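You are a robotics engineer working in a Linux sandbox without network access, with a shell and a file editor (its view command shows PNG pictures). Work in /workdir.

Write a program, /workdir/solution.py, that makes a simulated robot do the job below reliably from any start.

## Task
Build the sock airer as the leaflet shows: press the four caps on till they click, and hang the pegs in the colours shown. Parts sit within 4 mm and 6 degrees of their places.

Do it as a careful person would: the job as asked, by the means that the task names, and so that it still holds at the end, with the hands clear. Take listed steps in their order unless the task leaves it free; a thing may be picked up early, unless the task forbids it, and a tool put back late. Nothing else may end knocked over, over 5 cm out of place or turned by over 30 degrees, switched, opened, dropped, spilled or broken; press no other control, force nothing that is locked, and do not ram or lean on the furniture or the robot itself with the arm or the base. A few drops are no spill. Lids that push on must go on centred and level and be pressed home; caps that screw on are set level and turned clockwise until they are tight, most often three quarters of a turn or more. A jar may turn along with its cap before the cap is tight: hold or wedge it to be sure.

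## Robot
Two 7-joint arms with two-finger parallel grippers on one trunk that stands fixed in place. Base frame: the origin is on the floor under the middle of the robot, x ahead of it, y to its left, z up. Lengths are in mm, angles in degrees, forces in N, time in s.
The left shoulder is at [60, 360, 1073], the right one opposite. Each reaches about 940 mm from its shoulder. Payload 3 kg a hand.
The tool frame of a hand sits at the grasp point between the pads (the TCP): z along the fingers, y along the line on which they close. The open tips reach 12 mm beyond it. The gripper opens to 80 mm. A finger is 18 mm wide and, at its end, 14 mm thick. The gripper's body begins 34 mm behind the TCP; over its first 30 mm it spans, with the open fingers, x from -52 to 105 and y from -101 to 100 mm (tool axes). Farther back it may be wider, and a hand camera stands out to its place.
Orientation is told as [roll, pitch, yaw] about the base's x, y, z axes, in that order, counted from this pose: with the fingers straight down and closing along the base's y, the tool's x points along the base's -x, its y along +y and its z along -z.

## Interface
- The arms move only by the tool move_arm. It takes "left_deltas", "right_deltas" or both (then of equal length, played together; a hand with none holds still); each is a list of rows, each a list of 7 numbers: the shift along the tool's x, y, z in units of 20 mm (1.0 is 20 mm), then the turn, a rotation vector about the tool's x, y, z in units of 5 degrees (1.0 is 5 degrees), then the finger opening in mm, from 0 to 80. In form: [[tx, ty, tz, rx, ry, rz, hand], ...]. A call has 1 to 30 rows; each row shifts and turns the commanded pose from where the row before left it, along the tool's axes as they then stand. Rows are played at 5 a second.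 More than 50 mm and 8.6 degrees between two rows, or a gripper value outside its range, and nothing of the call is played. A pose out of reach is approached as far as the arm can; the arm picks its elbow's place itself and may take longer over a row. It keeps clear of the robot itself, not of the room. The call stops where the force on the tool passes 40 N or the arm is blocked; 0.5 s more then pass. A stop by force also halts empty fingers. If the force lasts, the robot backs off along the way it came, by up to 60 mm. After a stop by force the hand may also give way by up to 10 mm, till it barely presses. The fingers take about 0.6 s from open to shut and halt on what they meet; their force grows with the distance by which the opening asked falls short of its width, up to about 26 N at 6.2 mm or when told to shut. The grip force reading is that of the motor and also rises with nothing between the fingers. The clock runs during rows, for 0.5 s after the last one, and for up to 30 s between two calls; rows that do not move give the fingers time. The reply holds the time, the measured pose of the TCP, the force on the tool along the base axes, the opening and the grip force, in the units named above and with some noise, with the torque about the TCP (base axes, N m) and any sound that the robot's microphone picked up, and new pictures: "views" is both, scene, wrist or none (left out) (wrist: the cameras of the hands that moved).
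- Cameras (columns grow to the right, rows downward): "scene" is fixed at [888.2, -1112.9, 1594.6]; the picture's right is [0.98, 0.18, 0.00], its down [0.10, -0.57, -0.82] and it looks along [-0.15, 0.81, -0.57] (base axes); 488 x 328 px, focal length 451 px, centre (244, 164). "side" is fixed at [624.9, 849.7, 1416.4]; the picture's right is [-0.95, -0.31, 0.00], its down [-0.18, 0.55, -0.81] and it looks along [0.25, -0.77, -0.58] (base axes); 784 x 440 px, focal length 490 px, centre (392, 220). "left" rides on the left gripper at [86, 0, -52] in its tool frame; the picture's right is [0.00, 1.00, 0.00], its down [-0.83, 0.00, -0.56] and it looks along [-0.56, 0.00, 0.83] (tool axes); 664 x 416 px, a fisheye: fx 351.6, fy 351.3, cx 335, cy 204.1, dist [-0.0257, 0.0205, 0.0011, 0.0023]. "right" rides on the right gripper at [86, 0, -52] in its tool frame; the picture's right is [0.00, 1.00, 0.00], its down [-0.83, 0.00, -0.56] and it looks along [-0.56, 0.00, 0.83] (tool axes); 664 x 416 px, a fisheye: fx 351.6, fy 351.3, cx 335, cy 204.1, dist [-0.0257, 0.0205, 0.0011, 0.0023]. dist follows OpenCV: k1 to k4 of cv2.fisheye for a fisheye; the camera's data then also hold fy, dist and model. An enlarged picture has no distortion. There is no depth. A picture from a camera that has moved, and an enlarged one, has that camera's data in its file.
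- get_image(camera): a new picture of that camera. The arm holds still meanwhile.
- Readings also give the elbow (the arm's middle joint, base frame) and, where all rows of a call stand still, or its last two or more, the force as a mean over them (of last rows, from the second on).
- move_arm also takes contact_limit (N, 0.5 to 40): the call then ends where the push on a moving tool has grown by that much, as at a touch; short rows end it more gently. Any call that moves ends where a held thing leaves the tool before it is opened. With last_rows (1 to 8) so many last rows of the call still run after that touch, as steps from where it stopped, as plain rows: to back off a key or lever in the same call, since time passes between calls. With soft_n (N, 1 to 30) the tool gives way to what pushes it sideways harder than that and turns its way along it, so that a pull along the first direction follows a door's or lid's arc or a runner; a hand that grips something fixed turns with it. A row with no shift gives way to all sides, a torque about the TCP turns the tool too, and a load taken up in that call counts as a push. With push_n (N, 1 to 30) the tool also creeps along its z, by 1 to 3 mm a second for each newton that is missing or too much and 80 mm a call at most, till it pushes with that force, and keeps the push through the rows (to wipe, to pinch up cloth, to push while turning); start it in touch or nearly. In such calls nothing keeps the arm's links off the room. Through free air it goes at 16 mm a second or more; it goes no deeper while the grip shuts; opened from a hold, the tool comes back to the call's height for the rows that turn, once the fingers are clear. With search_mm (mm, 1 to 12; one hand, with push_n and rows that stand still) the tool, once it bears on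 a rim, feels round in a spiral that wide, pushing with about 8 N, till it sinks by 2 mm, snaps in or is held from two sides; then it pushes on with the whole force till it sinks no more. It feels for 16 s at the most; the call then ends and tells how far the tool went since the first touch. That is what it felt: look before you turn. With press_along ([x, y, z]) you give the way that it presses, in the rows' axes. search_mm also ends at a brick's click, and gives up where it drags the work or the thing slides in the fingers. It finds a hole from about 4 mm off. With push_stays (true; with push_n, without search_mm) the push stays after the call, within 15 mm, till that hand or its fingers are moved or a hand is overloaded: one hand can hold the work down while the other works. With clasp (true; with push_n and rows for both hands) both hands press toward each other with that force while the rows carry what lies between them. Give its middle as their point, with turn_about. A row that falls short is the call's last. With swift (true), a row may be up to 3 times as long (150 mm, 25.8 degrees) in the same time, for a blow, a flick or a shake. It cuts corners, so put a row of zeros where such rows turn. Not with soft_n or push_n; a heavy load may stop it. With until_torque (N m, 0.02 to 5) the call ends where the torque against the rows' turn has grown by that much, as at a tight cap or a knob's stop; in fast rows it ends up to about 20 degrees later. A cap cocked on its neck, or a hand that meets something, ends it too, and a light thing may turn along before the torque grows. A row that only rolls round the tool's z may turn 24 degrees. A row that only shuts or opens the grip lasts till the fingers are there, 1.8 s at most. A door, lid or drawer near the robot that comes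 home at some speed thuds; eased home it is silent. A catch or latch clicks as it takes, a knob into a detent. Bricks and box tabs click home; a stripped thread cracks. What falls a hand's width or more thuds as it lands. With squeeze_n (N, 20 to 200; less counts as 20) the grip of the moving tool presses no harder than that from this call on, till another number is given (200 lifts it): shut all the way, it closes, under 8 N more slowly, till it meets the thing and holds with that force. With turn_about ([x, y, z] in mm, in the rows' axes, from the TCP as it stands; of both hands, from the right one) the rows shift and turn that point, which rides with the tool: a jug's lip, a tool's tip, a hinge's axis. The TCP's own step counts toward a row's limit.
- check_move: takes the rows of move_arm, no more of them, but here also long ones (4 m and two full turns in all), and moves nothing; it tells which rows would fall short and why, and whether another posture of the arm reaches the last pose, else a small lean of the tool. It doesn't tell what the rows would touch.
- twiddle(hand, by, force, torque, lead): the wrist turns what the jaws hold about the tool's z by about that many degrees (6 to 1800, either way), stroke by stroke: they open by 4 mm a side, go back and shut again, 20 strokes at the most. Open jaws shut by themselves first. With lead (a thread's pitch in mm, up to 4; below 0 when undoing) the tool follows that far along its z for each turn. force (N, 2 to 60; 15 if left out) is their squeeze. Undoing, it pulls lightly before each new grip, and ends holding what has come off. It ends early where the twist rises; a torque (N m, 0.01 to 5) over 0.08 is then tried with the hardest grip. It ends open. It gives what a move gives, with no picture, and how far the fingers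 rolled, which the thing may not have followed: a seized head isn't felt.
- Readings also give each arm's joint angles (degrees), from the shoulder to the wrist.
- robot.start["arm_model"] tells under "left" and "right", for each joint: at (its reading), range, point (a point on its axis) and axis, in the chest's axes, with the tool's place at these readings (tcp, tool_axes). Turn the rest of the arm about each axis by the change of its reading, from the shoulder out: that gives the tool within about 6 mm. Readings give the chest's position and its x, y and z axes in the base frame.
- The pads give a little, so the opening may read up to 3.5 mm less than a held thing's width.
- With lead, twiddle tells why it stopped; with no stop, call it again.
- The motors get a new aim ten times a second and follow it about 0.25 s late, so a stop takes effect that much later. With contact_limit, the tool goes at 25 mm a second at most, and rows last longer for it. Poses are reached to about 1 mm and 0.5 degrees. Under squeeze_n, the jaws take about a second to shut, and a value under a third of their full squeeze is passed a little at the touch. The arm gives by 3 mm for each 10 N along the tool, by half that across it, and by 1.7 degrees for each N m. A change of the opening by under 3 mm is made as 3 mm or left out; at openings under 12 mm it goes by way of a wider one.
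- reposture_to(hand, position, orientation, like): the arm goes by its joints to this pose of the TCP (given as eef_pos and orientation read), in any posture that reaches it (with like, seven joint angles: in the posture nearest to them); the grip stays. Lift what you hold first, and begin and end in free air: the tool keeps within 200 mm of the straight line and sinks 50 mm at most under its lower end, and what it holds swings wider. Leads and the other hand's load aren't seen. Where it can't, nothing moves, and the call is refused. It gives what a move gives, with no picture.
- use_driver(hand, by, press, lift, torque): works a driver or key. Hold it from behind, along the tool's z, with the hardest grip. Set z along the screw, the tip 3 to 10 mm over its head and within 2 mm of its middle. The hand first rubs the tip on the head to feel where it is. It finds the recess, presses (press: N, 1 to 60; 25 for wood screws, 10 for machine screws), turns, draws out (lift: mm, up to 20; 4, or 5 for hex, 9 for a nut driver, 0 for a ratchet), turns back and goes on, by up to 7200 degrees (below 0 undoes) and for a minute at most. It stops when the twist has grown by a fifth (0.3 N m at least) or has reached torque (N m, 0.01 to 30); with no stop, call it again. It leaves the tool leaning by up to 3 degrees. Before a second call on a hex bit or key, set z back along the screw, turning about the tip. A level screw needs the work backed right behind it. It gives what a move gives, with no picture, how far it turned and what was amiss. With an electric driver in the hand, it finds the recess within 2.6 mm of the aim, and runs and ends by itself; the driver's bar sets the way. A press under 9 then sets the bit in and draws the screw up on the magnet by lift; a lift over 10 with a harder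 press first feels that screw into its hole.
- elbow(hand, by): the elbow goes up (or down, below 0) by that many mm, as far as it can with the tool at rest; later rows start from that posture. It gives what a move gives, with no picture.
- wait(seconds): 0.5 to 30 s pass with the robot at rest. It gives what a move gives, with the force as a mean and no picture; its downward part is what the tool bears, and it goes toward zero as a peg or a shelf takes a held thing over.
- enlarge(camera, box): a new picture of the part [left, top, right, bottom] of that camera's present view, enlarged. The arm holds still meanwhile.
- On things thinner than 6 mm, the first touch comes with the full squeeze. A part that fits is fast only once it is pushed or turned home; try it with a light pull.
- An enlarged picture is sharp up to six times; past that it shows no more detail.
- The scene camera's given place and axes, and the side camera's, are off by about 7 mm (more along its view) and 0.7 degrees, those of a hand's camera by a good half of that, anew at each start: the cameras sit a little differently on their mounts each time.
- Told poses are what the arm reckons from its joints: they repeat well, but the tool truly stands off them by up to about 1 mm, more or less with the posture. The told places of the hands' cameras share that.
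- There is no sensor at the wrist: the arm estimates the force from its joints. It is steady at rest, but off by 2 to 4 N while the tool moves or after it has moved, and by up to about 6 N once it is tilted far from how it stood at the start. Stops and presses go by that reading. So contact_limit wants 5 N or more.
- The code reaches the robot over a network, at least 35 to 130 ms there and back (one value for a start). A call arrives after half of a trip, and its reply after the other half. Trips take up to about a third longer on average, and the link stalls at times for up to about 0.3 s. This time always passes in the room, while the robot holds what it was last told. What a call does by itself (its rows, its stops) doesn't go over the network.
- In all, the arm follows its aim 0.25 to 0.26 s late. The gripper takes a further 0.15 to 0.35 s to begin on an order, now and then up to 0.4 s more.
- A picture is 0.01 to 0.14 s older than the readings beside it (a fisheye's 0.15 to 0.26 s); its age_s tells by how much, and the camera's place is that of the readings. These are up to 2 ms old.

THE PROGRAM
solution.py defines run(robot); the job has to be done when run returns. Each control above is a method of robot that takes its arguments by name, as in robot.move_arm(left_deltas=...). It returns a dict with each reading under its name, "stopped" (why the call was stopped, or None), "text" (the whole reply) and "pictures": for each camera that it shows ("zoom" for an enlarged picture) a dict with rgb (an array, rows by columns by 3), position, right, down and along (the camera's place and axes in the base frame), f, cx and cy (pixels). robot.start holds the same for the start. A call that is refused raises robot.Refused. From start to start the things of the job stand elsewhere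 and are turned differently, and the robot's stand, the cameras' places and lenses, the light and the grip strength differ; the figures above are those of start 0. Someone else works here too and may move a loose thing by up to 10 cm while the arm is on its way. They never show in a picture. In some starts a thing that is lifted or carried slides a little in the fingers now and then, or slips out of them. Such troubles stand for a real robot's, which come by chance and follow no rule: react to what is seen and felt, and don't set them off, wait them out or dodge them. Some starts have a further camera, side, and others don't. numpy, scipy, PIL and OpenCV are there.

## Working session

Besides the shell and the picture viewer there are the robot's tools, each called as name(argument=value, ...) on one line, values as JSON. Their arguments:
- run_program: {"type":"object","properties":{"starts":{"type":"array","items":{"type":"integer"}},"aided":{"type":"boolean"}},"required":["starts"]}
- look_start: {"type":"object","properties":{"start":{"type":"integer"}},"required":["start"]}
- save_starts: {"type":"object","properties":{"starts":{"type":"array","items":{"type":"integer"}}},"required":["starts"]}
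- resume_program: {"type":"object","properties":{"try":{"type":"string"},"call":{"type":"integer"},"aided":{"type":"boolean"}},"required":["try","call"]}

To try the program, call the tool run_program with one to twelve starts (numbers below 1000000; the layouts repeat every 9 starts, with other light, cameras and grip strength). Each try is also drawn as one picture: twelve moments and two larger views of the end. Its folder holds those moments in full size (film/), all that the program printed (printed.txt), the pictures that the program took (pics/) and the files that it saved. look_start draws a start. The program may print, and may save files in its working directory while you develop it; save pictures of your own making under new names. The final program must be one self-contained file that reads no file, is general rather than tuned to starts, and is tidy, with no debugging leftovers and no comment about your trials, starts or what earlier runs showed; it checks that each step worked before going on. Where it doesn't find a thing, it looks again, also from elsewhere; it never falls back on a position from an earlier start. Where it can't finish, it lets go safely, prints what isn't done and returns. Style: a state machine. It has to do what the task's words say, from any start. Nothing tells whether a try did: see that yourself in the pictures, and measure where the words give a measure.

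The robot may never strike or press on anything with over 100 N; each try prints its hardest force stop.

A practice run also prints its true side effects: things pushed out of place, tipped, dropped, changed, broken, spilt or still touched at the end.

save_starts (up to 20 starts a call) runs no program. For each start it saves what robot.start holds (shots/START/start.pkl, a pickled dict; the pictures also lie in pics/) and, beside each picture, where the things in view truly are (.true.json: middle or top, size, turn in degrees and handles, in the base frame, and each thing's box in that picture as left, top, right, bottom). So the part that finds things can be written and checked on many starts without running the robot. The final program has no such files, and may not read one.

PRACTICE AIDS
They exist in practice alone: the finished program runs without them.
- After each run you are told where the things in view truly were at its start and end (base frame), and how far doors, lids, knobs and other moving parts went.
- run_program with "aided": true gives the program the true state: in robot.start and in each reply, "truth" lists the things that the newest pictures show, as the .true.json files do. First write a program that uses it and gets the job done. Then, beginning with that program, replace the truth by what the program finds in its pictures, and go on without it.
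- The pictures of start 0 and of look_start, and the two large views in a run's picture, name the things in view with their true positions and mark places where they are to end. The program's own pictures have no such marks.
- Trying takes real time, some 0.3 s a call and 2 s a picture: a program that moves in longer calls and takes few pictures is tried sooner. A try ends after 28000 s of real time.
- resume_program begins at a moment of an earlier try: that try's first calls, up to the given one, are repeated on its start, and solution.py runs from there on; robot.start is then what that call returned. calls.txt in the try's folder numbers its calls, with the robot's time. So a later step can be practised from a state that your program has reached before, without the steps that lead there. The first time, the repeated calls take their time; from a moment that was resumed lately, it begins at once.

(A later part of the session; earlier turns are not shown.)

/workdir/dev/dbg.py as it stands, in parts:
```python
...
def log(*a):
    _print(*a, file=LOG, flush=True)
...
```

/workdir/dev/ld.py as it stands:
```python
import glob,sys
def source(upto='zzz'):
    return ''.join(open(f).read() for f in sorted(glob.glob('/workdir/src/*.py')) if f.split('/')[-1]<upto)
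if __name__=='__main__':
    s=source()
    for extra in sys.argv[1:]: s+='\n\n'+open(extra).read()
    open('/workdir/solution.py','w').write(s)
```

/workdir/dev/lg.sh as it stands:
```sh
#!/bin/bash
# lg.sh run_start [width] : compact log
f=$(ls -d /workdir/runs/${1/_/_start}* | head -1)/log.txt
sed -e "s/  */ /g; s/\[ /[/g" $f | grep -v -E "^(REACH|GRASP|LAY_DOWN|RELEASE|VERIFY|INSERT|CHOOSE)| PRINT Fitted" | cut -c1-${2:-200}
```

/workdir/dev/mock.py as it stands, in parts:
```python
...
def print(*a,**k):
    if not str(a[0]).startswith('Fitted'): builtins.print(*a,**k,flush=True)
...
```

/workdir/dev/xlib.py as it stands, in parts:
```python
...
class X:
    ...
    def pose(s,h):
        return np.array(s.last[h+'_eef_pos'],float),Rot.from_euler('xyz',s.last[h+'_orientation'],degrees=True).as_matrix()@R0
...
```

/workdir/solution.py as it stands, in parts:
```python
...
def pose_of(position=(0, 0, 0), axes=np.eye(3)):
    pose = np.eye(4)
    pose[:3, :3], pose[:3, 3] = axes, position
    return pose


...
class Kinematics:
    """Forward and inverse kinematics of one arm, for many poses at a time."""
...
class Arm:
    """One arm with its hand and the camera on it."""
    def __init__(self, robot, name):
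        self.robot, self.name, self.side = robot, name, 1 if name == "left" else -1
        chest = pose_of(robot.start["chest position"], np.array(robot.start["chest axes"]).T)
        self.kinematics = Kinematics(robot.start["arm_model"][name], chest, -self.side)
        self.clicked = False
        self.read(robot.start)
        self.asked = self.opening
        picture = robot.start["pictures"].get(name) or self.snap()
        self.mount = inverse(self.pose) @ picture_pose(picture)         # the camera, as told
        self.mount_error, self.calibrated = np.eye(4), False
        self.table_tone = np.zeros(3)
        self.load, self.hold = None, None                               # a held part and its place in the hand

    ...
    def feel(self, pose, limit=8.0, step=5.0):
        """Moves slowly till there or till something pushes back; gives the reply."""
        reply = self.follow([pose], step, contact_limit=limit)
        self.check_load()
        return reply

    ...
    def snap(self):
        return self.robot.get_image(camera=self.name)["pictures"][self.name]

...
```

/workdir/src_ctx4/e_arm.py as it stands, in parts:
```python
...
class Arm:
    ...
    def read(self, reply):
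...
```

run_program(starts=[1,2,3,4,6,7,8,18,23], aided=true)

```text
start 1: the program ran to its end; ended at 976 s after 581 calls; force stops 0; side effects: none; picture: runs/018_start1/film.png
truly, at the start (base frame, mm): teal airer base middle [848.0, 16.0, 758.0], turned -102.0 degrees; white airer leg middle [843.0, 221.0, 748.0], turned -87.0 degrees; white airer leg middle [830.0, 260.0, 748.0], turned -90.0 degrees; white airer leg middle [818.0, 305.0, 748.0], turned -86.0 degrees; white airer leg middle [825.0, 387.0, 748.0], turned -95.0 degrees; grey end rail middle [625.0, 284.0, 746.0], turned -2.0 degrees; wooden peg bar middle [640.0, -95.0, 746.0], turned -93.0 degrees; grey end rail middle [678.0, 301.0, 746.0], turned 0.0 degrees; wooden peg bar middle [687.0, 0.0, 746.0], turned -90.0 degrees; red dolly peg middle [875.0, -291.0, 786.0], turned -104.0 degrees; red dolly peg middle [818.0, -323.0, 786.0], turned -104.0 degrees; yellow dolly peg middle [839.0, -236.0, 786.0], turned -104.0 degrees; yellow dolly peg middle [854.0, -378.0, 786.0], turned -104.0 degrees; purple dolly peg middle [807.0, -367.0, 786.0], turned -104.0 degrees; purple dolly peg middle [886.0, -247.0, 786.0], turned -104.0 degrees; blue dolly peg middle [864.0, -335.0, 786.0], turned -104.0 degrees
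truly, at the end (base frame, mm): teal airer base middle [689.0, 10.0, 758.0], turned -90.0 degrees; white airer leg middle [615.0, 138.0, 852.0], turned 180.0 degrees; white airer leg middle [761.0, 139.0, 852.0], turned -180.0 degrees; white airer leg middle [762.0, -118.0, 852.0], turned -90.0 degrees; white airer leg middle [616.0, -118.0, 852.0], turned -180.0 degrees; grey end rail middle [688.0, 139.0, 926.0], turned -90.0 degrees; wooden peg bar middle [615.0, 11.0, 938.0], turned -90.0 degrees; grey end rail middle [689.0, -118.0, 926.0], turned -90.0 degrees; wooden peg bar middle [762.0, 10.0, 938.0], turned -90.0 degrees; red dolly peg middle [615.0, 35.0, 918.0], turned -103.0 degrees; red dolly peg middle [615.0, 86.0, 918.0], turned -42.0 degrees; yellow dolly peg middle [615.0, -15.0, 917.0], turned -119.0 degrees; yellow dolly peg middle [616.0, -64.0, 917.0], turned -119.0 degrees; purple dolly peg middle [763.0, 85.0, 917.0], turned -58.0 degrees; purple dolly peg middle [763.0, 36.0, 917.0], turned -74.0 degrees; blue dolly peg middle [763.0, -65.0, 917.0], turned -89.0 degrees
#112 Setback in REACH: the leg is not where it was
Looking again for: [('bar', 'wood')]
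The airer is built.

start 2: the program ran to its end; ended at 998 s after 611 calls; force stops 0; side effects: none; picture: runs/018_start2/film.png
truly, at the start (base frame, mm): teal airer base middle [852.0, -5.0, 758.0], turned -76.0 degrees; white airer leg middle [897.0, 195.0, 748.0], turned -89.0 degrees; white airer leg middle [872.0, 241.0, 748.0], turned -85.0 degrees; white airer leg middle [845.0, 289.0, 748.0], turned -93.0 degrees; white airer leg middle [840.0, 361.0, 748.0], turned -95.0 degrees; grey end rail middle [611.0, 296.0, 746.0], turned 6.0 degrees; wooden peg bar middle [636.0, -65.0, 746.0], turned -88.0 degrees; grey end rail middle [672.0, 313.0, 746.0], turned -7.0 degrees; wooden peg bar middle [688.0, 15.0, 746.0], turned -92.0 degrees; red dolly peg middle [829.0, -309.0, 786.0], turned -88.0 degrees; red dolly peg middle [783.0, -356.0, 786.0], turned -88.0 degrees; yellow dolly peg middle [780.0, -266.0, 786.0], turned -88.0 degrees; yellow dolly peg middle [833.0, -399.0, 786.0], turned -88.0 degrees; purple dolly peg middle [785.0, -401.0, 786.0], turned -88.0 degrees; purple dolly peg middle [827.0, -264.0, 786.0], turned -88.0 degrees; blue dolly peg middle [831.0, -354.0, 786.0], turned -88.0 degrees
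truly, at the end (base frame, mm): teal airer base middle [685.0, -7.0, 758.0], turned -90.0 degrees; white airer leg middle [612.0, 121.0, 852.0], turned 180.0 degrees; white airer leg middle [759.0, 120.0, 852.0], turned 180.0 degrees; white airer leg middle [611.0, -135.0, 852.0], turned 180.0 degrees; white airer leg middle [757.0, -136.0, 852.0], turned -90.0 degrees; grey end rail middle [686.0, 120.0, 926.0], turned 90.0 degrees; wooden peg bar middle [612.0, -7.0, 938.0], turned -90.0 degrees; grey end rail middle [684.0, -135.0, 926.0], turned -91.0 degrees; wooden peg bar middle [758.0, -8.0, 938.0], turned -90.0 degrees; red dolly peg middle [872.0, -131.0, 748.0], turned 138.0 degrees; red dolly peg middle [612.0, 68.0, 917.0], turned -30.0 degrees; yellow dolly peg middle [778.0, -262.0, 786.0], turned -88.0 degrees; yellow dolly peg middle [833.0, -393.0, 787.0], turned -91.0 degrees; purple dolly peg middle [759.0, 67.0, 917.0], turned -43.0 degrees; purple dolly peg middle [759.0, 17.0, 917.0], turned -60.0 degrees; blue dolly peg middle [758.0, -33.0, 917.0], turned -42.0 degrees
#318 Setback in REACH: the bar is not where it was
#532 Setback in ALIGN: the peg has slipped from the right hand
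#562 Setback in CHOOSE: no hand can fetch the red peg 2 of the near bar
#571 Setback in CHOOSE: no hand can fetch the red peg 2 of the near bar
#581 Setback in CHOOSE: no hand can fetch the red peg 2 of the near bar
#591 Setback in CHOOSE: no hand can fetch the red peg 2 of the near bar
#601 Setback in CHOOSE: no hand can fetch the red peg 2 of the near bar
halt choose no hand can fetch the red peg 2 of the near bar
halted at 611

start 3: the program ran to its end; ended at 935 s after 566 calls; force stops 0; side effects: none; picture: runs/018_start3/film.png
truly, at the start (base frame, mm): teal airer base middle [829.0, -2.0, 758.0], turned -85.0 degrees; white airer leg middle [825.0, 223.0, 748.0], turned -93.0 degrees; white airer leg middle [830.0, 260.0, 748.0], turned -90.0 degrees; white airer leg middle [829.0, 313.0, 748.0], turned -88.0 degrees; white airer leg middle [816.0, 371.0, 748.0], turned -94.0 degrees; grey end rail middle [626.0, 325.0, 746.0], turned 1.0 degrees; wooden peg bar middle [635.0, 42.0, 746.0], turned -89.0 degrees; grey end rail middle [667.0, 307.0, 746.0], turned 1.0 degrees; wooden peg bar middle [688.0, -51.0, 746.0], turned -89.0 degrees; red dolly peg middle [846.0, -318.0, 786.0], turned -61.0 degrees; red dolly peg middle [826.0, -381.0, 786.0], turned -61.0 degrees; yellow dolly peg middle [783.0, -302.0, 786.0], turned -61.0 degrees; yellow dolly peg middle [889.0, -397.0, 786.0], turned -61.0 degrees; purple dolly peg middle [847.0, -420.0, 786.0], turned -61.0 degrees; purple dolly peg middle [825.0, -279.0, 786.0], turned -61.0 degrees; blue dolly peg middle [868.0, -358.0, 786.0], turned -61.0 degrees
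truly, at the end (base frame, mm): teal airer base middle [686.0, 0.0, 758.0], turned -90.0 degrees; white airer leg middle [613.0, 129.0, 852.0], turned 180.0 degrees; white airer leg middle [760.0, 128.0, 852.0], turned 180.0 degrees; white airer leg middle [612.0, -127.0, 852.0], turned 180.0 degrees; white airer leg middle [758.0, -128.0, 852.0], turned -90.0 degrees; grey end rail middle [684.0, -128.0, 926.0], turned -91.0 degrees; wooden peg bar middle [759.0, 0.0, 938.0], turned -90.0 degrees; grey end rail middle [686.0, 128.0, 926.0], turned -90.0 degrees; wooden peg bar middle [613.0, 1.0, 938.0], turned -90.0 degrees; red dolly peg middle [614.0, 25.0, 917.0], turned -62.0 degrees; red dolly peg middle [614.0, 75.0, 917.0], turned -2.0 degrees; yellow dolly peg middle [613.0, -25.0, 917.0], turned -17.0 degrees; yellow dolly peg middle [614.0, -75.0, 917.0], turned -77.0 degrees; purple dolly peg middle [761.0, 74.0, 917.0], turned -2.0 degrees; purple dolly peg middle [760.0, 25.0, 917.0], turned -32.0 degrees; blue dolly peg middle [759.0, -75.0, 917.0], turned -32.0 degrees
#130 Setback in REACH: the leg is not where it was
The airer is built.

start 4: the program ran to its end; ended at 904 s after 544 calls; force stops 0; side effects: none; picture: runs/018_start4/film.png
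truly, at the start (base frame, mm): teal airer base middle [848.0, 2.0, 758.0], turned -74.0 degrees; white airer leg middle [851.0, 219.0, 748.0], turned -96.0 degrees; white airer leg middle [849.0, 263.0, 748.0], turned -90.0 degrees; white airer leg middle [849.0, 296.0, 748.0], turned -90.0 degrees; white airer leg middle [857.0, 367.0, 748.0], turned -76.0 degrees; grey end rail middle [617.0, 312.0, 746.0], turned 12.0 degrees; wooden peg bar middle [627.0, 16.0, 746.0], turned -98.0 degrees; grey end rail middle [687.0, 285.0, 746.0], turned 9.0 degrees; wooden peg bar middle [687.0, 0.0, 746.0], turned -90.0 degrees; red dolly peg middle [824.0, -250.0, 786.0], turned -88.0 degrees; red dolly peg middle [778.0, -297.0, 786.0], turned -88.0 degrees; yellow dolly peg middle [774.0, -207.0, 786.0], turned -88.0 degrees; yellow dolly peg middle [828.0, -340.0, 786.0], turned -88.0 degrees; purple dolly peg middle [780.0, -342.0, 786.0], turned -88.0 degrees; purple dolly peg middle [822.0, -205.0, 786.0], turned -88.0 degrees; blue dolly peg middle [826.0, -295.0, 786.0], turned -88.0 degrees
truly, at the end (base frame, mm): teal airer base middle [687.0, -3.0, 758.0], turned -90.0 degrees; white airer leg middle [615.0, -131.0, 852.0], turned -179.0 degrees; white airer leg middle [614.0, 125.0, 852.0], turned -180.0 degrees; white airer leg middle [760.0, 125.0, 852.0], turned -180.0 degrees; white airer leg middle [761.0, -131.0, 852.0], turned -90.0 degrees; grey end rail middle [687.0, 124.0, 926.0], turned 90.0 degrees; wooden peg bar middle [761.0, -3.0, 938.0], turned -90.0 degrees; grey end rail middle [688.0, -131.0, 926.0], turned -90.0 degrees; wooden peg bar middle [614.0, -3.0, 938.0], turned -90.0 degrees; red dolly peg middle [613.0, 23.0, 917.0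], turned -27.0 degrees; red dolly peg middle [614.0, 73.0, 917.0], turned -27.0 degrees; yellow dolly peg middle [614.0, -27.0, 917.0], turned -42.0 degrees; yellow dolly peg middle [614.0, -78.0, 917.0], turned -102.0 degrees; purple dolly peg middle [761.0, 73.0, 917.0], turned -27.0 degrees; purple dolly peg middle [760.0, 21.0, 917.0], turned -72.0 degrees; blue dolly peg middle [762.0, -77.0, 917.0], turned -73.0 degrees
The airer is built.

start 6: the program ran to its end; ended at 913 s after 562 calls; force stops 0; side effects: none; picture: runs/018_start6/film.png
truly, at the start (base frame, mm): teal airer base middle [855.0, -8.0, 758.0], turned -98.0 degrees; white airer leg middle [832.0, 205.0, 748.0], turned -86.0 degrees; white airer leg middle [865.0, 274.0, 748.0], turned -92.0 degrees; white airer leg middle [817.0, 316.0, 748.0], turned -86.0 degrees; white airer leg middle [823.0, 387.0, 748.0], turned -101.0 degrees; grey end rail middle [608.0, 270.0, 746.0], turned 2.0 degrees; wooden peg bar middle [638.0, 21.0, 746.0], turned -93.0 degrees; grey end rail middle [675.0, 301.0, 746.0], turned -2.0 degrees; wooden peg bar middle [693.0, -7.0, 746.0], turned -88.0 degrees; red dolly peg middle [850.0, -312.0, 786.0], turned -109.0 degrees; red dolly peg middle [789.0, -338.0, 786.0], turned -109.0 degrees; yellow dolly peg middle [819.0, -253.0, 786.0], turned -109.0 degrees; yellow dolly peg middle [820.0, -397.0, 786.0], turned -109.0 degrees; purple dolly peg middle [774.0, -381.0, 786.0], turned -109.0 degrees; purple dolly peg middle [865.0, -269.0, 786.0], turned -109.0 degrees; blue dolly peg middle [835.0, -354.0, 786.0], turned -109.0 degrees
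truly, at the end (base frame, mm): teal airer base middle [687.0, 7.0, 758.0], turned -90.0 degrees; white airer leg middle [614.0, -121.0, 852.0], turned 180.0 degrees; white airer leg middle [761.0, 135.0, 852.0], turned 180.0 degrees; white airer leg middle [615.0, 135.0, 852.0], turned 180.0 degrees; white airer leg middle [760.0, -121.0, 852.0], turned -90.0 degrees; grey end rail middle [688.0, 135.0, 926.0], turned 90.0 degrees; wooden peg bar middle [615.0, 6.0, 938.0], turned -90.0 degrees; grey end rail middle [686.0, -122.0, 926.0], turned -90.0 degrees; wooden peg bar middle [761.0, 7.0, 938.0], turned -90.0 degrees; red dolly peg middle [616.0, 31.0, 917.0], turned -110.0 degrees; red dolly peg middle [616.0, 81.0, 917.0], turned -46.0 degrees; yellow dolly peg middle [615.0, -69.0, 917.0], turned -125.0 degrees; yellow dolly peg middle [616.0, -19.0, 917.0], turned -34.0 degrees; purple dolly peg middle [762.0, 82.0, 917.0], turned -65.0 degrees; purple dolly peg middle [761.0, 32.0, 917.0], turned -80.0 degrees; blue dolly peg middle [762.0, -18.0, 917.0], turned -65.0 degrees
#71 Setback in REACH: the leg is not where it was
The airer is built.

start 7: the program ran to its end; ended at 1050 s after 466 calls; force stops 0; side effects: none; picture: runs/018_start7/film.png
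truly, at the start (base frame, mm): teal airer base middle [855.0, -3.0, 758.0], turned -81.0 degrees; white airer leg middle [847.0, 194.0, 748.0], turned -87.0 degrees; white airer leg middle [856.0, 263.0, 748.0], turned -97.0 degrees; white airer leg middle [846.0, 312.0, 748.0], turned -87.0 degrees; white airer leg middle [824.0, 386.0, 748.0], turned -83.0 degrees; grey end rail middle [604.0, 259.0, 746.0], turned 4.0 degrees; wooden peg bar middle [617.0, -67.0, 746.0], turned -88.0 degrees; grey end rail middle [667.0, 292.0, 746.0], turned -5.0 degrees; wooden peg bar middle [703.0, 44.0, 746.0], turned -89.0 degrees; red dolly peg middle [818.0, -323.0, 786.0], turned -91.0 degrees; red dolly peg middle [770.0, -368.0, 786.0], turned -91.0 degrees; yellow dolly peg middle [771.0, -278.0, 786.0], turned -91.0 degrees; yellow dolly peg middle [817.0, -413.0, 786.0], turned -91.0 degrees; purple dolly peg middle [769.0, -413.0, 786.0], turned -91.0 degrees; purple dolly peg middle [819.0, -278.0, 786.0], turned -91.0 degrees; blue dolly peg middle [818.0, -368.0, 786.0], turned -91.0 degrees
truly, at the end (base frame, mm): teal airer base middle [688.0, -2.0, 758.0], turned -90.0 degrees; white airer leg middle [617.0, -131.0, 852.0], turned -90.0 degrees; white airer leg middle [611.0, 89.0, 764.0], turned 0.0 degrees; white airer leg middle [761.0, 127.0, 852.0], turned -180.0 degrees; white airer leg middle [762.0, -130.0, 852.0], turned -90.0 degrees; grey end rail middle [604.0, 259.0, 746.0], turned 4.0 degrees; wooden peg bar middle [771.0, -560.0, 746.0], turned -180.0 degrees; grey end rail middle [667.0, 292.0, 746.0], turned -5.0 degrees; wooden peg bar middle [736.0, -491.0, 746.0], turned 180.0 degrees; red dolly peg middle [818.0, -323.0, 786.0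], turned -91.0 degrees; red dolly peg middle [770.0, -368.0, 786.0], turned -91.0 degrees; yellow dolly peg middle [771.0, -278.0, 786.0], turned -91.0 degrees; yellow dolly peg middle [817.0, -413.0, 786.0], turned -90.0 degrees; purple dolly peg middle [770.0, -413.0, 786.0], turned -90.0 degrees; purple dolly peg middle [819.0, -278.0, 786.0], turned -91.0 degrees; blue dolly peg middle [818.0, -368.0, 786.0], turned -91.0 degrees
#221 Setback in ALIGN: the leg has slipped from the left hand
#226 Setback in VERIFY: the near left leg is not in its place
Looking again for: [('leg', 'white')]
Looking again for: [('leg', 'white')]
Looking again for: [('leg', 'white')]
#266 Setback in CHOOSE: there is no part for the near left leg
Looking again for: [('leg', 'white')]
Looking again for: [('leg', 'white')]
Looking again for: [('leg', 'white')]
#306 Setback in CHOOSE: there is no part for the near left leg
Looking again for: [('leg', 'white')]
Looking again for: [('leg', 'white')]
Looking again for: [('leg', 'white')]
#346 Setback in CHOOSE: there is no part for the near left leg
Looking again for: [('leg', 'white')]
Looking again for: [('leg', 'white')]
Looking again for: [('leg', 'white')]
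#386 Setback in CHOOSE: there is no part for the near left leg
Looking again for: [('leg', 'white')]
Looking again for: [('leg', 'white')]
Looking again for: [('leg', 'white')]
#426 Setback in CHOOSE: there is no part for the near left leg
Looking again for: [('leg', 'white')]
Looking again for: [('leg', 'white')]
Looking again for: [('leg', 'white')]
halt choose there is no part for the near left leg
halted at 466

start 8: the program ran to its end; ended at 1453 s after 793 calls; force stops 0; side effects: none; picture: runs/018_start8/film.png
truly, at the start (base frame, mm): teal airer base middle [857.0, 19.0, 758.0], turned -77.0 degrees; white airer leg middle [830.0, 210.0, 748.0], turned -90.0 degrees; white airer leg middle [814.0, 272.0, 748.0], turned -89.0 degrees; white airer leg middle [821.0, 322.0, 748.0], turned -93.0 degrees; white airer leg middle [822.0, 394.0, 748.0], turned -85.0 degrees; grey end rail middle [624.0, 257.0, 746.0], turned -2.0 degrees; wooden peg bar middle [633.0, -105.0, 746.0], turned -89.0 degrees; grey end rail middle [667.0, 275.0, 746.0], turned -2.0 degrees; wooden peg bar middle [681.0, -27.0, 746.0], turned -88.0 degrees; red dolly peg middle [833.0, -236.0, 786.0], turned -83.0 degrees; red dolly peg middle [791.0, -286.0, 786.0], turned -83.0 degrees; yellow dolly peg middle [780.0, -197.0, 786.0], turned -83.0 degrees; yellow dolly peg middle [844.0, -325.0, 786.0], turned -83.0 degrees; purple dolly peg middle [797.0, -331.0, 786.0], turned -83.0 degrees; purple dolly peg middle [828.0, -191.0, 786.0], turned -83.0 degrees; blue dolly peg middle [839.0, -281.0, 786.0], turned -83.0 degrees
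truly, at the end (base frame, mm): teal airer base middle [687.0, 2.0, 758.0], turned -90.0 degrees; white airer leg middle [760.0, 130.0, 852.0], turned -180.0 degrees; white airer leg middle [615.0, -126.0, 852.0], turned -180.0 degrees; white airer leg middle [614.0, 130.0, 852.0], turned -180.0 degrees; white airer leg middle [761.0, -126.0, 852.0], turned -90.0 degrees; grey end rail middle [687.0, 130.0, 926.0], turned -90.0 degrees; wooden peg bar middle [615.0, 1.0, 938.0], turned -90.0 degrees; grey end rail middle [688.0, -126.0, 926.0], turned -90.0 degrees; wooden peg bar middle [760.0, 2.0, 938.0], turned -90.0 degrees; red dolly peg middle [615.0, 26.0, 917.0], turned -83.0 degrees; red dolly peg middle [614.0, 77.0, 917.0], turned -22.0 degrees; yellow dolly peg middle [615.0, -23.0, 917.0], turned -46.0 degrees; yellow dolly peg middle [753.0, 0.0, 754.0], turned 151.0 degrees; purple dolly peg middle [760.0, 76.0, 917.0], turned -15.0 degrees; purple dolly peg middle [760.0, 26.0, 917.0], turned -83.0 degrees; blue dolly peg middle [762.0, -74.0, 917.0], turned -83.0 degrees
#292 Setback in ALIGN: the bar has slipped from the right hand
#536 Setback in ALIGN: the peg has slipped from the right hand
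Looking again for: [('peg', 'yellow')]
Looking again for: [('peg', 'yellow')]
Looking again for: [('peg', 'yellow')]
#594 Setback in CHOOSE: there is no part for the yellow peg 4 of the near bar
Looking again for: [('peg', 'yellow')]
Looking again for: [('peg', 'yellow')]
Looking again for: [('peg', 'yellow')]
#633 Setback in CHOOSE: there is no part for the yellow peg 4 of the near bar
Looking again for: [('peg', 'yellow')]
Looking again for: [('peg', 'yellow')]
Looking again for: [('peg', 'yellow')]
#673 Setback in CHOOSE: there is no part for the yellow peg 4 of the near bar
Looking again for: [('peg', 'yellow')]
Looking again for: [('peg', 'yellow')]
Looking again for: [('peg', 'yellow')]
#713 Setback in CHOOSE: there is no part for the yellow peg 4 of the near bar
Looking again for: [('peg', 'yellow')]
Looking again for: [('peg', 'yellow')]
Looking again for: [('peg', 'yellow')]
#753 Setback in CHOOSE: there is no part for the yellow peg 4 of the near bar
Looking again for: [('peg', 'yellow')]
Looking again for: [('peg', 'yellow')]
Looking again for: [('peg', 'yellow')]
halt choose there is no part for the yellow peg 4 of the near bar
halted at 793

start 18: the program ran to its end; ended at 856 s after 524 calls; force stops 0; side effects: none; picture: runs/018_start18/film.png
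truly, at the start (base frame, mm): teal airer base middle [836.0, 13.0, 758.0], turned -97.0 degrees; white airer leg middle [852.0, 216.0, 748.0], turned -84.0 degrees; white airer leg middle [830.0, 269.0, 748.0], turned -87.0 degrees; white airer leg middle [830.0, 310.0, 748.0], turned -90.0 degrees; white airer leg middle [849.0, 354.0, 748.0], turned -84.0 degrees; grey end rail middle [624.0, 291.0, 746.0], turned 3.0 degrees; wooden peg bar middle [619.0, -12.0, 746.0], turned -88.0 degrees; grey end rail middle [682.0, 244.0, 746.0], turned -7.0 degrees; wooden peg bar middle [681.0, -43.0, 746.0], turned -86.0 degrees; red dolly peg middle [826.0, -248.0, 786.0], turned -76.0 degrees; red dolly peg middle [790.0, -303.0, 786.0], turned -76.0 degrees; yellow dolly peg middle [769.0, -216.0, 786.0], turned -76.0 degrees; yellow dolly peg middle [848.0, -336.0, 786.0], turned -76.0 degrees; purple dolly peg middle [801.0, -347.0, 786.0], turned -76.0 degrees; purple dolly peg middle [816.0, -205.0, 786.0], turned -76.0 degrees; blue dolly peg middle [837.0, -292.0, 786.0], turned -76.0 degrees
truly, at the end (base frame, mm): teal airer base middle [688.0, 5.0, 758.0], turned -90.0 degrees; white airer leg middle [760.0, -124.0, 852.0], turned 180.0 degrees; white airer leg middle [614.0, -123.0, 852.0], turned -180.0 degrees; white airer leg middle [615.0, 133.0, 852.0], turned 179.0 degrees; white airer leg middle [762.0, 132.0, 852.0], turned 180.0 degrees; grey end rail middle [689.0, 133.0, 926.0], turned -91.0 degrees; wooden peg bar middle [614.0, 5.0, 938.0], turned -90.0 degrees; grey end rail middle [687.0, -124.0, 926.0], turned 90.0 degrees; wooden peg bar middle [761.0, 5.0, 938.0], turned -91.0 degrees; red dolly peg middle [615.0, 30.0, 917.0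], turned -76.0 degrees; red dolly peg middle [614.0, 80.0, 917.0], turned -17.0 degrees; yellow dolly peg middle [614.0, -20.0, 917.0], turned -31.0 degrees; yellow dolly peg middle [613.0, -70.0, 917.0], turned -91.0 degrees; purple dolly peg middle [762.0, 79.0, 917.0], turned -32.0 degrees; purple dolly peg middle [760.0, 30.0, 917.0], turned -76.0 degrees; blue dolly peg middle [760.0, -71.0, 917.0], turned -62.0 degrees
The airer is built.

start 23: the program ran to its end; ended at 508 s after 259 calls; force stops 0; side effects: none; picture: runs/018_start23/film.png
truly, at the start (base frame, mm): teal airer base middle [846.0, 7.0, 758.0], turned -78.0 degrees; white airer leg middle [816.0, 223.0, 748.0], turned -92.0 degrees; white airer leg middle [851.0, 262.0, 748.0], turned -89.0 degrees; white airer leg middle [832.0, 311.0, 748.0], turned -90.0 degrees; white airer leg middle [862.0, 380.0, 748.0], turned -83.0 degrees; grey end rail middle [624.0, 307.0, 746.0], turned 2.0 degrees; wooden peg bar middle [624.0, -94.0, 746.0], turned -89.0 degrees; grey end rail middle [672.0, 281.0, 746.0], turned 2.0 degrees; wooden peg bar middle [675.0, -75.0, 746.0], turned -91.0 degrees; red dolly peg middle [873.0, -307.0, 786.0], turned -116.0 degrees; red dolly peg middle [810.0, -327.0, 786.0], turned -116.0 degrees; yellow dolly peg middle [849.0, -245.0, 786.0], turned -116.0 degrees; yellow dolly peg middle [834.0, -388.0, 786.0], turned -116.0 degrees; purple dolly peg middle [791.0, -367.0, 786.0], turned -116.0 degrees; purple dolly peg middle [893.0, -266.0, 786.0], turned -116.0 degrees; blue dolly peg middle [854.0, -347.0, 786.0], turned -116.0 degrees
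truly, at the end (base frame, mm): teal airer base middle [687.0, 1.0, 758.0], turned -90.0 degrees; white airer leg middle [614.0, -128.0, 852.0], turned 180.0 degrees; white airer leg middle [759.0, 129.0, 852.0], turned -180.0 degrees; white airer leg middle [760.0, -127.0, 852.0], turned -90.0 degrees; white airer leg middle [885.0, 430.0, 748.0], turned 0.0 degrees; grey end rail middle [624.0, 307.0, 746.0], turned 2.0 degrees; wooden peg bar middle [735.0, -490.0, 746.0], turned 150.0 degrees; grey end rail middle [672.0, 281.0, 746.0], turned 2.0 degrees; wooden peg bar middle [875.0, -491.0, 746.0], turned -30.0 degrees; red dolly peg middle [873.0, -307.0, 786.0], turned -116.0 degrees; red dolly peg middle [810.0, -327.0, 786.0], turned -116.0 degrees; yellow dolly peg middle [849.0, -245.0, 786.0], turned -116.0 degrees; yellow dolly peg middle [834.0, -388.0, 786.0], turned -116.0 degrees; purple dolly peg middle [791.0, -367.0, 786.0], turned -116.0 degrees; purple dolly peg middle [893.0, -266.0, 786.0], turned -116.0 degrees; blue dolly peg middle [854.0, -347.0, 786.0], turned -116.0 degrees
#115 Setback in REACH: the leg is not where it was
#199 Setback in CHOOSE: no hand can fetch the near left leg
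#209 Setback in CHOOSE: no hand can fetch the near left leg
#219 Setback in CHOOSE: no hand can fetch the near left leg
#229 Setback in CHOOSE: no hand can fetch the near left leg
#239 Setback in CHOOSE: no hand can fetch the near left leg
#249 Setback in CHOOSE: no hand can fetch the near left leg
halt choose no hand can fetch the near left leg
halted at 259
```

```bash
cd /workdir/dev; for r in 1 2 3 4 6 7 8 18 23; do echo "== $r"; ./lg.sh 018_$r 150 | grep -E '!!|TROUBLE|STOPPED|thud' | grep -v "no hand\|no part" | head -12; done
```

```text
== 1
 !! #57 teal airer base is at [688.0, 10.0, 758.0] model [688. 3. 757.9] 
 !! #86 white airer leg is at [830.0, 328.0, 748.0] model [824.3 388.4 748. ] 
 TROUBLE the leg is not where it was
 !! #445 purple dolly peg is at [763.0, 86.0, 1006.0] model [761.9 86.1 1002.7] HELD
 !! #461 purple dolly peg is at [763.0, 36.0, 1004.0] model [762.4 36. 1001.4] HELD
== 2
 !! #52 wooden peg bar is at [719.0, -473.0, 746.0] model [770. -525. 746.] 
 !! #57 teal airer base is at [686.0, -7.0, 758.0] model [688. 3. 757.9] 
 !! #224 grey end rail is at [611.0, 296.0, 746.0] model [603.9 295.7 746. ] 
 !! #304 yellow dolly peg is at [833.0, -399.0, 786.0] model [839.5 -390.1 786. ] 
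 TROUBLE the bar is not where it was
 !! #446 purple dolly peg is at [760.0, 68.0, 1003.0] model [757.8 66.8 1002.9] HELD
 !! #475 purple dolly peg is at [756.0, 18.0, 998.0] model [756.5 17.5 1000.8] HELD
 #532 t=842 r [769.7, -127.2, 1100.6] F [0.6, 2.6, 0.2] w 0.0 STOPPED stopped in row 9 (right hand): the held thing left the tool; the commanded pose 
 TROUBLE the peg has slipped from the right hand
== 3
 TROUBLE the leg is not where it was
== 4
 !! #281 red dolly peg is at [778.0, -297.0, 786.0] model [774.2 -304.2 786. ] 
== 6
 !! #71 white airer leg is at [818.0, 455.0, 748.0] model [820.9 386.8 748. ] 
 TROUBLE the leg is not where it was
 !! #411 purple dolly peg is at [764.0, 82.0, 1006.0] model [761.4 81.4 1002.5] HELD
 !! #413 purple dolly peg is at [762.0, 81.0, 1006.0] model [760.8 80.9 1001.5] HELD
== 7
 #221 t=405 l [614.8, 132.9, 875.1] F [-1.0, 0.4, 1.3] w 0.0 STOPPED stopped in row 10 (left hand): the held thing left the tool; the commanded pose i
 TROUBLE the leg has slipped from the left hand
 !! #224 white airer leg is at [611.0, 89.0, 764.0] model [614.8 124.8 852. ] 
 TROUBLE the near left leg is not in its place
== 8
 #292 t=482 r [635.7, -361.4, 878.4] F [-0.4, 0.8, 0.3] w 0.0 STOPPED stopped in row 4 (right hand): the held thing left the tool; the commanded pose 
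 TROUBLE the bar has slipped from the right hand
 #536 t=852 r [612.4, -23.2, 1057.4] F [0.0, -1.2, -0.7] w 0.0 STOPPED stopped in row 14 (right hand): the held thing left the tool; the commanded pos
 TROUBLE the peg has slipped from the right hand
 !! #580 yellow dolly peg is at [753.0, 0.0, 754.0] model [779.7 -197.3 786. ] 
== 18
 !! #390 purple dolly peg is at [762.0, 78.0, 1004.0] model [759.7 78.6 1002.1] HELD
== 23
 !! #115 white airer leg is at [885.0, 430.0, 748.0] model [805. 420. 748.] 
 TROUBLE the leg is not where it was
```

```bash
cd /workdir/dev; for a in 2:532 7:221 8:292 8:536; do r=${a%:*}; n=${a#*:}; echo "== $a"; ./lg.sh 018_$r 260 | grep -B7 -m$([ $a = 8:536 ] && echo 2 || echo 1) "TROUBLE the .* has slipped" | tail -8; done; sed -n 528,533p ../runs/018_start2/calls.txt | cut -c1-200
```

```text
== 2:532
 #519 t=825 r 12 [757.3, -82.5, 957.3] F [0.5, 1.6, 0.7] w 18.5 
 fit #522 peg 0.96/56 e0.9 moved [-1.1 0.7 -1.4] [-0.4 -0.5 -0. ] 
 PLAN right peg (827,-308) y120 l0 -> red peg 1 of the near bar (611,68) y179 l0 m62 o32/32 cpu 1s
 fit #524 peg_above 0.86/65 e1.0 moved [1. 4.9 -0. ] [0. -0. 0.] err [-0.2 0.6 -0. ]
 #526 t=835 r 8.0 [828.5, -303.5, 826.2] F [-0.5, 1.1, 2.9] w 31.7 
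ALIGN #531 t=840
 #532 t=842 r [769.7, -127.2, 1100.6] F [0.6, 2.6, 0.2] w 0.0 STOPPED stopped in row 9 (right hand): the held thing left the tool; the commanded pose is now the measured one HEARD thud
 TROUBLE the peg has slipped from the right hand
== 7:221
 #212 t=388 l 8.0 [805.8, 295.9, 756.4] F [0.5, 1.6, 2.9] w 28.5 
ALIGN #215 t=391
 load #217 leg best 0.92 slid [-1.1 -0.2 -1.7] [-0. 0.7 0. ] err [-0.1 0.3 1.5] cpu 0.2
 fit #217 base 0.67/221 e0.9 moved [0.5 -0.7 0. ] [-0. -0. 0.2] err [1. -1.3 -0.1]
 #219 t=401 l 12 [615.4, 133.2, 858.4] F [0.8, 0.9, -0.2] w 15.4 STOP 
ALIGN #220 t=403
 #221 t=405 l [614.8, 132.9, 875.1] F [-1.0, 0.4, 1.3] w 0.0 STOPPED stopped in row 10 (left hand): the held thing left the tool; the commanded pose is now the measured one 
 TROUBLE the leg has slipped from the left hand
== 8:292
 fit #281 cap 0.00/0 e0.0 moved [0. 0. 0.] [0. 0. 0.] 
 fit #281 peg_above 0.00/0 e0.0 moved [0. 0. 0.] [0. 0. 0.] err [0.4 -0.8 -0. ]
 fit #281 cap 0.00/0 e0.0 moved [0. 0. 0.] [0. 0. 0.] 
 fit #281 peg_above 1.00/9 e1.0 moved [-0.2 0.7 0. ] [-0. -0. -0.] err [-0. 0.5 -0. ]
 #286 t=476 r 8.0 [630.1, -385.0, 753.7] F [0.5, 0.8, 1.9] w 38.2 
ALIGN #291 t=481
 #292 t=482 r [635.7, -361.4, 878.4] F [-0.4, 0.8, 0.3] w 0.0 STOPPED stopped in row 4 (right hand): the held thing left the tool; the commanded pose is now the measured one 
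 TROUBLE the bar has slipped from the right hand
== 8:536
 #523 t=833 r 12 [614.0, 26.6, 958.1] F [-0.9, 0.0, 2.2] w 18.7 
 fit #526 peg 0.80/46 e0.8 moved [-0.5 -0.8 -3. ] [-0.6 -0. 0. ] err [-1.6 0.3 -1.9]
 PLAN right peg (843,-325) y150 l10 -> yellow peg 3 of the near bar (613,-22) y150 l10 m62 o32/32 cpu 1s
 fit #528 peg_above 0.85/60 e0.9 moved [-0.1 0.7 -0. ] [-0. 0. 0.] err [-0.4 0.3 -0. ]
 #531 t=845 r 8.0 [843.5, -324.6, 828.2] F [0.3, 0.8, 0.2] w 31.6 
ALIGN #535 t=849
 #536 t=852 r [612.4, -23.2, 1057.4] F [0.0, -1.2, -0.7] w 0.0 STOPPED stopped in row 14 (right hand): the held thing left the tool; the commanded pose is now the measured one HEARD thud
 TROUBLE the peg has slipped from the right hand
528 836.4 s move_arm
529 837.1 s move_arm
530 838.3 s move_arm
531 839.5 s move_arm
532 842.0 s move_arm
533 843.0 s move_arm
```

```bash
cd /workdir/dev; python3 - <<'E'
import re,glob
for d in sorted(glob.glob('/workdir/runs/018_*')):
    L=open(d+'/log.txt').read().split('\n'); out=[]; stops=[]
    for i,l in enumerate(L):
        m=re.match(r'\s+load #(\d+) (\w+) best (\S+) slid \[(.*?)\] \[(.*?)\](.*)cpu',l)
        if m:
            s=[float(x) for x in m[4].split()]; r=[float(x) for x in m[5].split()]
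            if max(map(abs,s))>3 or abs(r[1])>(4 if m[2]!='cap' else 7): out.append('#%s %s %s s%.1f,%.1f r%.0f %s'%(m[1],m[2],m[3],s[0],s[2],r[1],re.sub(' +',' ',m[6]).strip()))
        if re.search(r' (12|8\.0|20) \[.*STOP',l) and 'snap' not in l: stops.append(l.split()[0])
    print(d[-7:],L[-2],'| stops',stops); print('    ','; '.join(out))
E
```

```text
_start1 END t=976 calls 581 cpu 106 rss 364 | stops ['#167', '#175']
     
start18 END t=856 calls 524 cpu 71 rss 254 | stops []
     
_start2 END t=998 calls 611 cpu 113 rss 281 | stops ['#105', '#113', '#226', '#234', '#451']
     
start23 END t=508 calls 259 cpu 120 rss 273 | stops ['#137']
     
_start3 END t=935 calls 566 cpu 100 rss 256 | stops ['#83', '#88', '#210', '#218']
     
_start4 END t=904 calls 544 cpu 80 rss 253 | stops ['#93', '#98', '#118', '#171', '#176', '#196']
     
_start6 END t=913 calls 562 cpu 99 rss 256 | stops ['#59', '#89', '#144', '#151']
     #411 peg 0.92 s-1.6,0.0 r4 err [-0.5 -0.5 -4.3]
_start7 END t=1050 calls 466 cpu 275 rss 604 | stops ['#172', '#178', '#219']
     
_start8 END t=1453 calls 793 cpu 260 rss 553 | stops []
     #405 cap 1.00 s3.6,-0.7 r-5 
```

View /workdir/runs/018_start8/film.png

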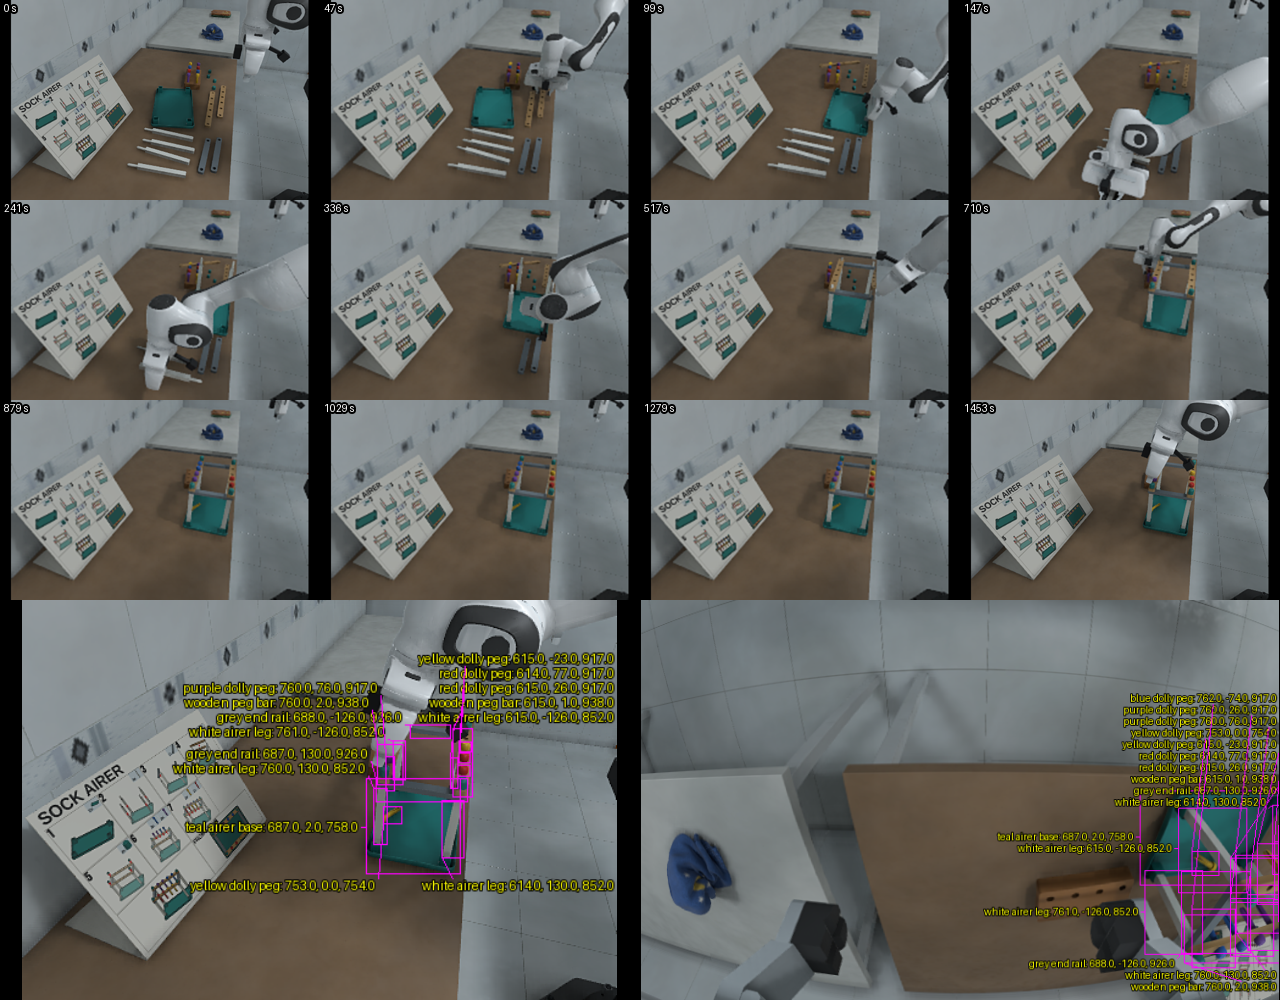

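```bash
cd /workdir/dev; show(){ ./lg.sh $1 140 | awk -v a="$2" -v b="$3" '{ if (match($0,/#[0-9]+/)) n=substr($0,RSTART+1,RLENGTH-1)+0; if (n>=a && n<=b) print }' | grep -v -E "^(ALIGN|SIGHT)"; }; declare -f show > show.sh; show 018_1 152 186; echo; show 018_4 82 120; echo; show 018_6 52 60
```

```text
 #154 t=308 l 8.0 [804.6, 441.3, 756.4] F [1.3, 2.0, 0.4] w 28.4 
 load #160 leg best 0.95 slid [-0.5 0.1 -1.3] [-0. 0.6 0. ] err [-0.2 0.2 0.6] cpu 0.1
 fit #160 base 0.69/159 e0.7 moved [-0.2 -0.7 0. ] [-0. -0. 0.6] err [-0.8 0.6 -0.1]
 load #162 leg best 0.95 slid [-0.1 -0. -0.1] [0. -0. 0.1] err [-0.2 0.1 -0. ] cpu 0.1
 fit #162 base 0.76/160 e0.8 moved [-0.2 -1. -0. ] [-0. 0. 0.8] err [-1.2 0.5 -0.1]
 #167 t=324 l 12 [616.6, -109.2, 856.6] F [-1.4, -0.7, 2.1] w 15.4 STOP 
 load #170 leg best 0.96 slid [-0.2 0. -0.2] [0.1 0.6 -0.1] err [-0.1 0.2 -0.1] cpu 0.1
 fit #170 base 0.78/158 e0.8 moved [0.5 -0.9 -0. ] [-0. 0. 0.7] err [-0.6 0.5 -0.1]
 #175 t=333 l 12 [616.9, -111.4, 857.2] F [-0.7, 0.7, 2.3] w 15.4 STOP 
 load #178 leg best 0.97 slid [-0.4 -0.1 -0.9] [0.1 0.1 -0.1] err [-0.3 0.7 1.6] cpu 0.1
 fit #178 base 0.76/158 e0.8 moved [-0.2 -0.8 0. ] [-0. -0. 0.6] err [-0.6 0.4 -0.1]
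 #180 t=341 l 12 [616.7, -108.5, 829.5] F [1.3, -1.7, 6.4] w 15.4 
 fit #183 leg 0.97/148 e1.0 moved [0.1 1. -0. ] [-0.1 0. -0. ] err [0.5 1.7 -0. ]
 PLAN left leg (783,259) y0 l0 -> SPOT (805,431) y-90 l0 m56 o28/28 cpu 2s
 fit #185 leg 0.96/194 e1.0 moved [0.2 0.8 0. ] [-0. 0. -0.1] err [-0. 0.2 0. ]
 fit #185 leg 0.98/122 e1.0 moved [0.3 0.7 0. ] [0. 0. -0.1] err [-0. 0.7 0. ]
 fit #185 cap 0.00/0 e0.0 moved [0. 0. 0.] [0. 0. 0.] 
 fit #185 rail 0.00/0 e0.0 moved [0. 0. 0.] [0. 0. 0.] err [-1. -0.1 -0. ]
 fit #185 peg_above 0.00/0 e0.0 moved [0. 0. 0.] [0. 0. 0.] err [-0.4 0.5 -0. ]
 fit #185 rail 0.84/25 e0.8 moved [3.4 -3.5 -0. ] [-0. 0. 2.8] err [1.6 -3.8 -0. ]
 fit #185 peg_above 0.00/0 e0.0 moved [0. 0. 0.] [0. 0. 0.] 
 fit #185 peg_above 0.00/0 e0.0 moved [0. 0. 0.] [0. 0. 0.] err [-0.6 0.3 -0. ]
 fit #185 peg_above 0.00/0 e0.0 moved [0. 0. 0.] [0. 0. 0.] err [0.3 0.5 -0. ]
 fit #185 cap 0.00/0 e0.0 moved [0. 0. 0.] [0. 0. 0.] 
 fit #185 cap 0.00/0 e0.0 moved [0. 0. 0.] [0. 0. 0.] 
 fit #185 peg_above 0.00/0 e0.0 moved [0. 0. 0.] [0. 0. 0.] err [-0.5 0.8 -0. ]
 fit #185 cap 0.00/0 e0.0 moved [0. 0. 0.] [0. 0. 0.] 
 fit #185 peg_above 0.00/0 e0.0 moved [0. 0. 0.] [0. 0. 0.] err [-0.7 0.8 -0. ]
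 fit #185 peg_above 0.00/0 e0.0 moved [0. 0. 0.] [0. 0. 0.] err [-1.1 0.1 -0. ]
 fit #185 bar 0.00/0 e0.0 moved [0. 0. 0.] [0. 0. 0.] err [-0.1 0.7 -0. ]
 fit #185 peg_above 0.00/0 e0.0 moved [0. 0. 0.] [0. 0. 0.] err [-0.7 0.4 -0. ]
 fit #185 bar 0.00/0 e0.0 moved [0. 0. 0.] [0. 0. 0.] err [-0.7 0.3 -0. ]

 load #87 leg best 0.97 slid [-1.7 0.7 -0.9] [-0.1 0.6 0. ] err [1. -0.2 1.4] cpu 0.1
 fit #87 base 0.82/163 e0.7 moved [0.4 -1.4 -0. ] [0. -0. -0.7] err [1.3 0.8 -0.1]
 load #89 leg best 0.98 slid [0.9 -0. 1. ] [0. 0.2 -0. ] err [1.2 0.1 -0.7] cpu 0.1
 fit #89 base 0.78/162 e0.6 moved [0.2 -0.1 -0. ] [0. -0. -0.7] err [1.3 0.8 -0.1]
 #93 t=174 l 12 [751.6, -131.4, 857.0] F [0.3, 0.4, 0.6] w 15.5 STOP 
 load #96 leg best 0.97 slid [-1.3 0. 0. ] [-0.1 1.4 0.1] err [1.9 -0.4 0.5] cpu 0.1
 fit #96 base 0.78/163 e0.6 moved [0.5 -0.1 -0. ] [0. -0. -0.6] err [1.4 0.5 -0.1]
 #98 t=180 l 12 [753.3, -131.8, 860.2] F [-1.4, -0.7, 1.5] w 15.5 STOP 
 load #101 leg best 0.98 slid [0. 0. 0.2] [0. 0.1 -0. ] err [2.4 0.5 0.2] cpu 0.1
 fit #101 base 0.80/158 e0.6 moved [0.4 0.2 -0. ] [0. -0. -0.6] err [1.4 0.7 -0.1]
 #104 t=189 l 12 [749.2, -130.7, 831.9] F [2.1, -0.6, 8.4] w 15.5 
 fit #107 leg 0.92/144 e1.0 moved [-0.6 -0.4 0. ] [0.1 -0.3 -0. ] err [0.1 -0.3 0. ]
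 PLAN left leg (845,218) y174 l10 -> SPOT (775,417) y-30 l10 m53 o28/28 cpu 3s
 fit #110 leg 0.94/223 e1.0 moved [0.2 0.8 0. ] [-0. -0. 0.1] err [0.4 0.1 0. ]
 fit #110 peg_above 0.00/0 e0.0 moved [0. 0. 0.] [0. 0. 0.] err [-1.9 0.9 -0. ]
 fit #110 peg_above 0.00/0 e0.0 moved [0. 0. 0.] [0. 0. 0.] err [-2.3 0.6 -0. ]
 fit #110 rail 0.00/0 e0.0 moved [0. 0. 0.] [0. 0. 0.] err [-0.6 2.4 -0. ]
 fit #110 rail 0.00/0 e0.0 moved [0. 0. 0.] [0. 0. 0.] err [-1.3 2. -0. ]
 fit #110 peg_above 0.00/0 e0.0 moved [0. 0. 0.] [0. 0. 0.] err [-1.8 1. -0. ]
 fit #110 peg_above 0.00/0 e0.0 moved [0. 0. 0.] [0. 0. 0.] 
 fit #110 cap 0.00/0 e0.0 moved [0. 0. 0.] [0. 0. 0.] 
 fit #110 cap 0.00/0 e0.0 moved [0. 0. 0.] [0. 0. 0.] 
 fit #110 cap 0.00/0 e0.0 moved [0. 0. 0.] [0. 0. 0.] 
 fit #110 bar 0.00/0 e0.0 moved [0. 0. 0.] [0. 0. 0.] err [0. 1. 0.]
 fit #110 peg_above 0.00/0 e0.0 moved [0. 0. 0.] [0. 0. 0.] err [-2.6 0.6 -0. ]
 fit #110 bar 0.00/0 e0.0 moved [0. 0. 0.] [0. 0. 0.] err [0. 0. 0.]
 fit #110 cap 0.00/0 e0.0 moved [0. 0. 0.] [0. 0. 0.] 
 fit #110 leg 0.98/178 e0.9 moved [-0.6 1.1 0. ] [-0. -0. 0.1] err [0.2 0.9 0. ]
 fit #110 peg_above 0.00/0 e0.0 moved [0. 0. 0.] [0. 0. 0.] err [-3.1 0.5 -0. ]
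 fit #110 leg 1.00/169 e1.0 moved [-0.2 1.1 0. ] [-0. -0. 0.1] err [0.5 0.5 0. ]
 fit #110 peg_above 0.00/0 e0.0 moved [0. 0. 0.] [0. 0. 0.] err [-3.2 1.4 -0. ]
 fit #110 peg_above 0.00/0 e0.0 moved [0. 0. 0.] [0. 0. 0.] err [-2.8 0.9 -0. ]
 #112 t=207 l 8.0 [844.8, 219.4, 754.4] F [-1.4, 0.7, 1.7] w 28.4 
 #118 t=220 l 8.0 [775.5, 417.7, 755.5] F [-2.3, -0.8, 2.0] w 15.3 STOP 
 PLAN left leg (788,409) y149 l39 -> near right leg (614,-122) y-89 l-50 m56 o28/28 cpu 1s

 #52 t=101 r 8.0 [692.4, -8.0, 753.0] F [-0.6, 0.0, 1.6] w 38.2 
 #59 t=112 r 8.0 [770.4, -594.4, 755.7] F [-1.4, -0.9, 1.1] w 25.2 STOP 
```

```bash
cd /workdir/dev; cat > /tmp/x.py <<'E'

def run(robot):
    arm = Arm(robot, "left")
    print(arm.pose[:3, 3])
    for limit in (12, 12, 16, 16):
        target = arm.pose.copy(); target[2, 3] = 832
        r = arm.feel(target, limit, step=3)
        print(limit, arm.pose[:3, 3], r["left_ft_force"], bool(r["stopped"]))
        if not r["stopped"]: break
E
python3 - <<'E'
import ld
s=ld.source('f').replace('self.asked = self.opening','self.asked = 0')
s=s.replace('''        chest = pose_of(robot.start["chest position"], np.array(robot.start["chest axes"]).T)
        self.kinematics = Kinematics(robot.start["arm_model"][name], chest, -self.side)
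''','').replace('robot.start["pictures"].get(name) or self.snap()','self.snap()')
open('/workdir/solution.py','w').write(s+open('/tmp/x.py').read())
E
```

```text
(no output)
```

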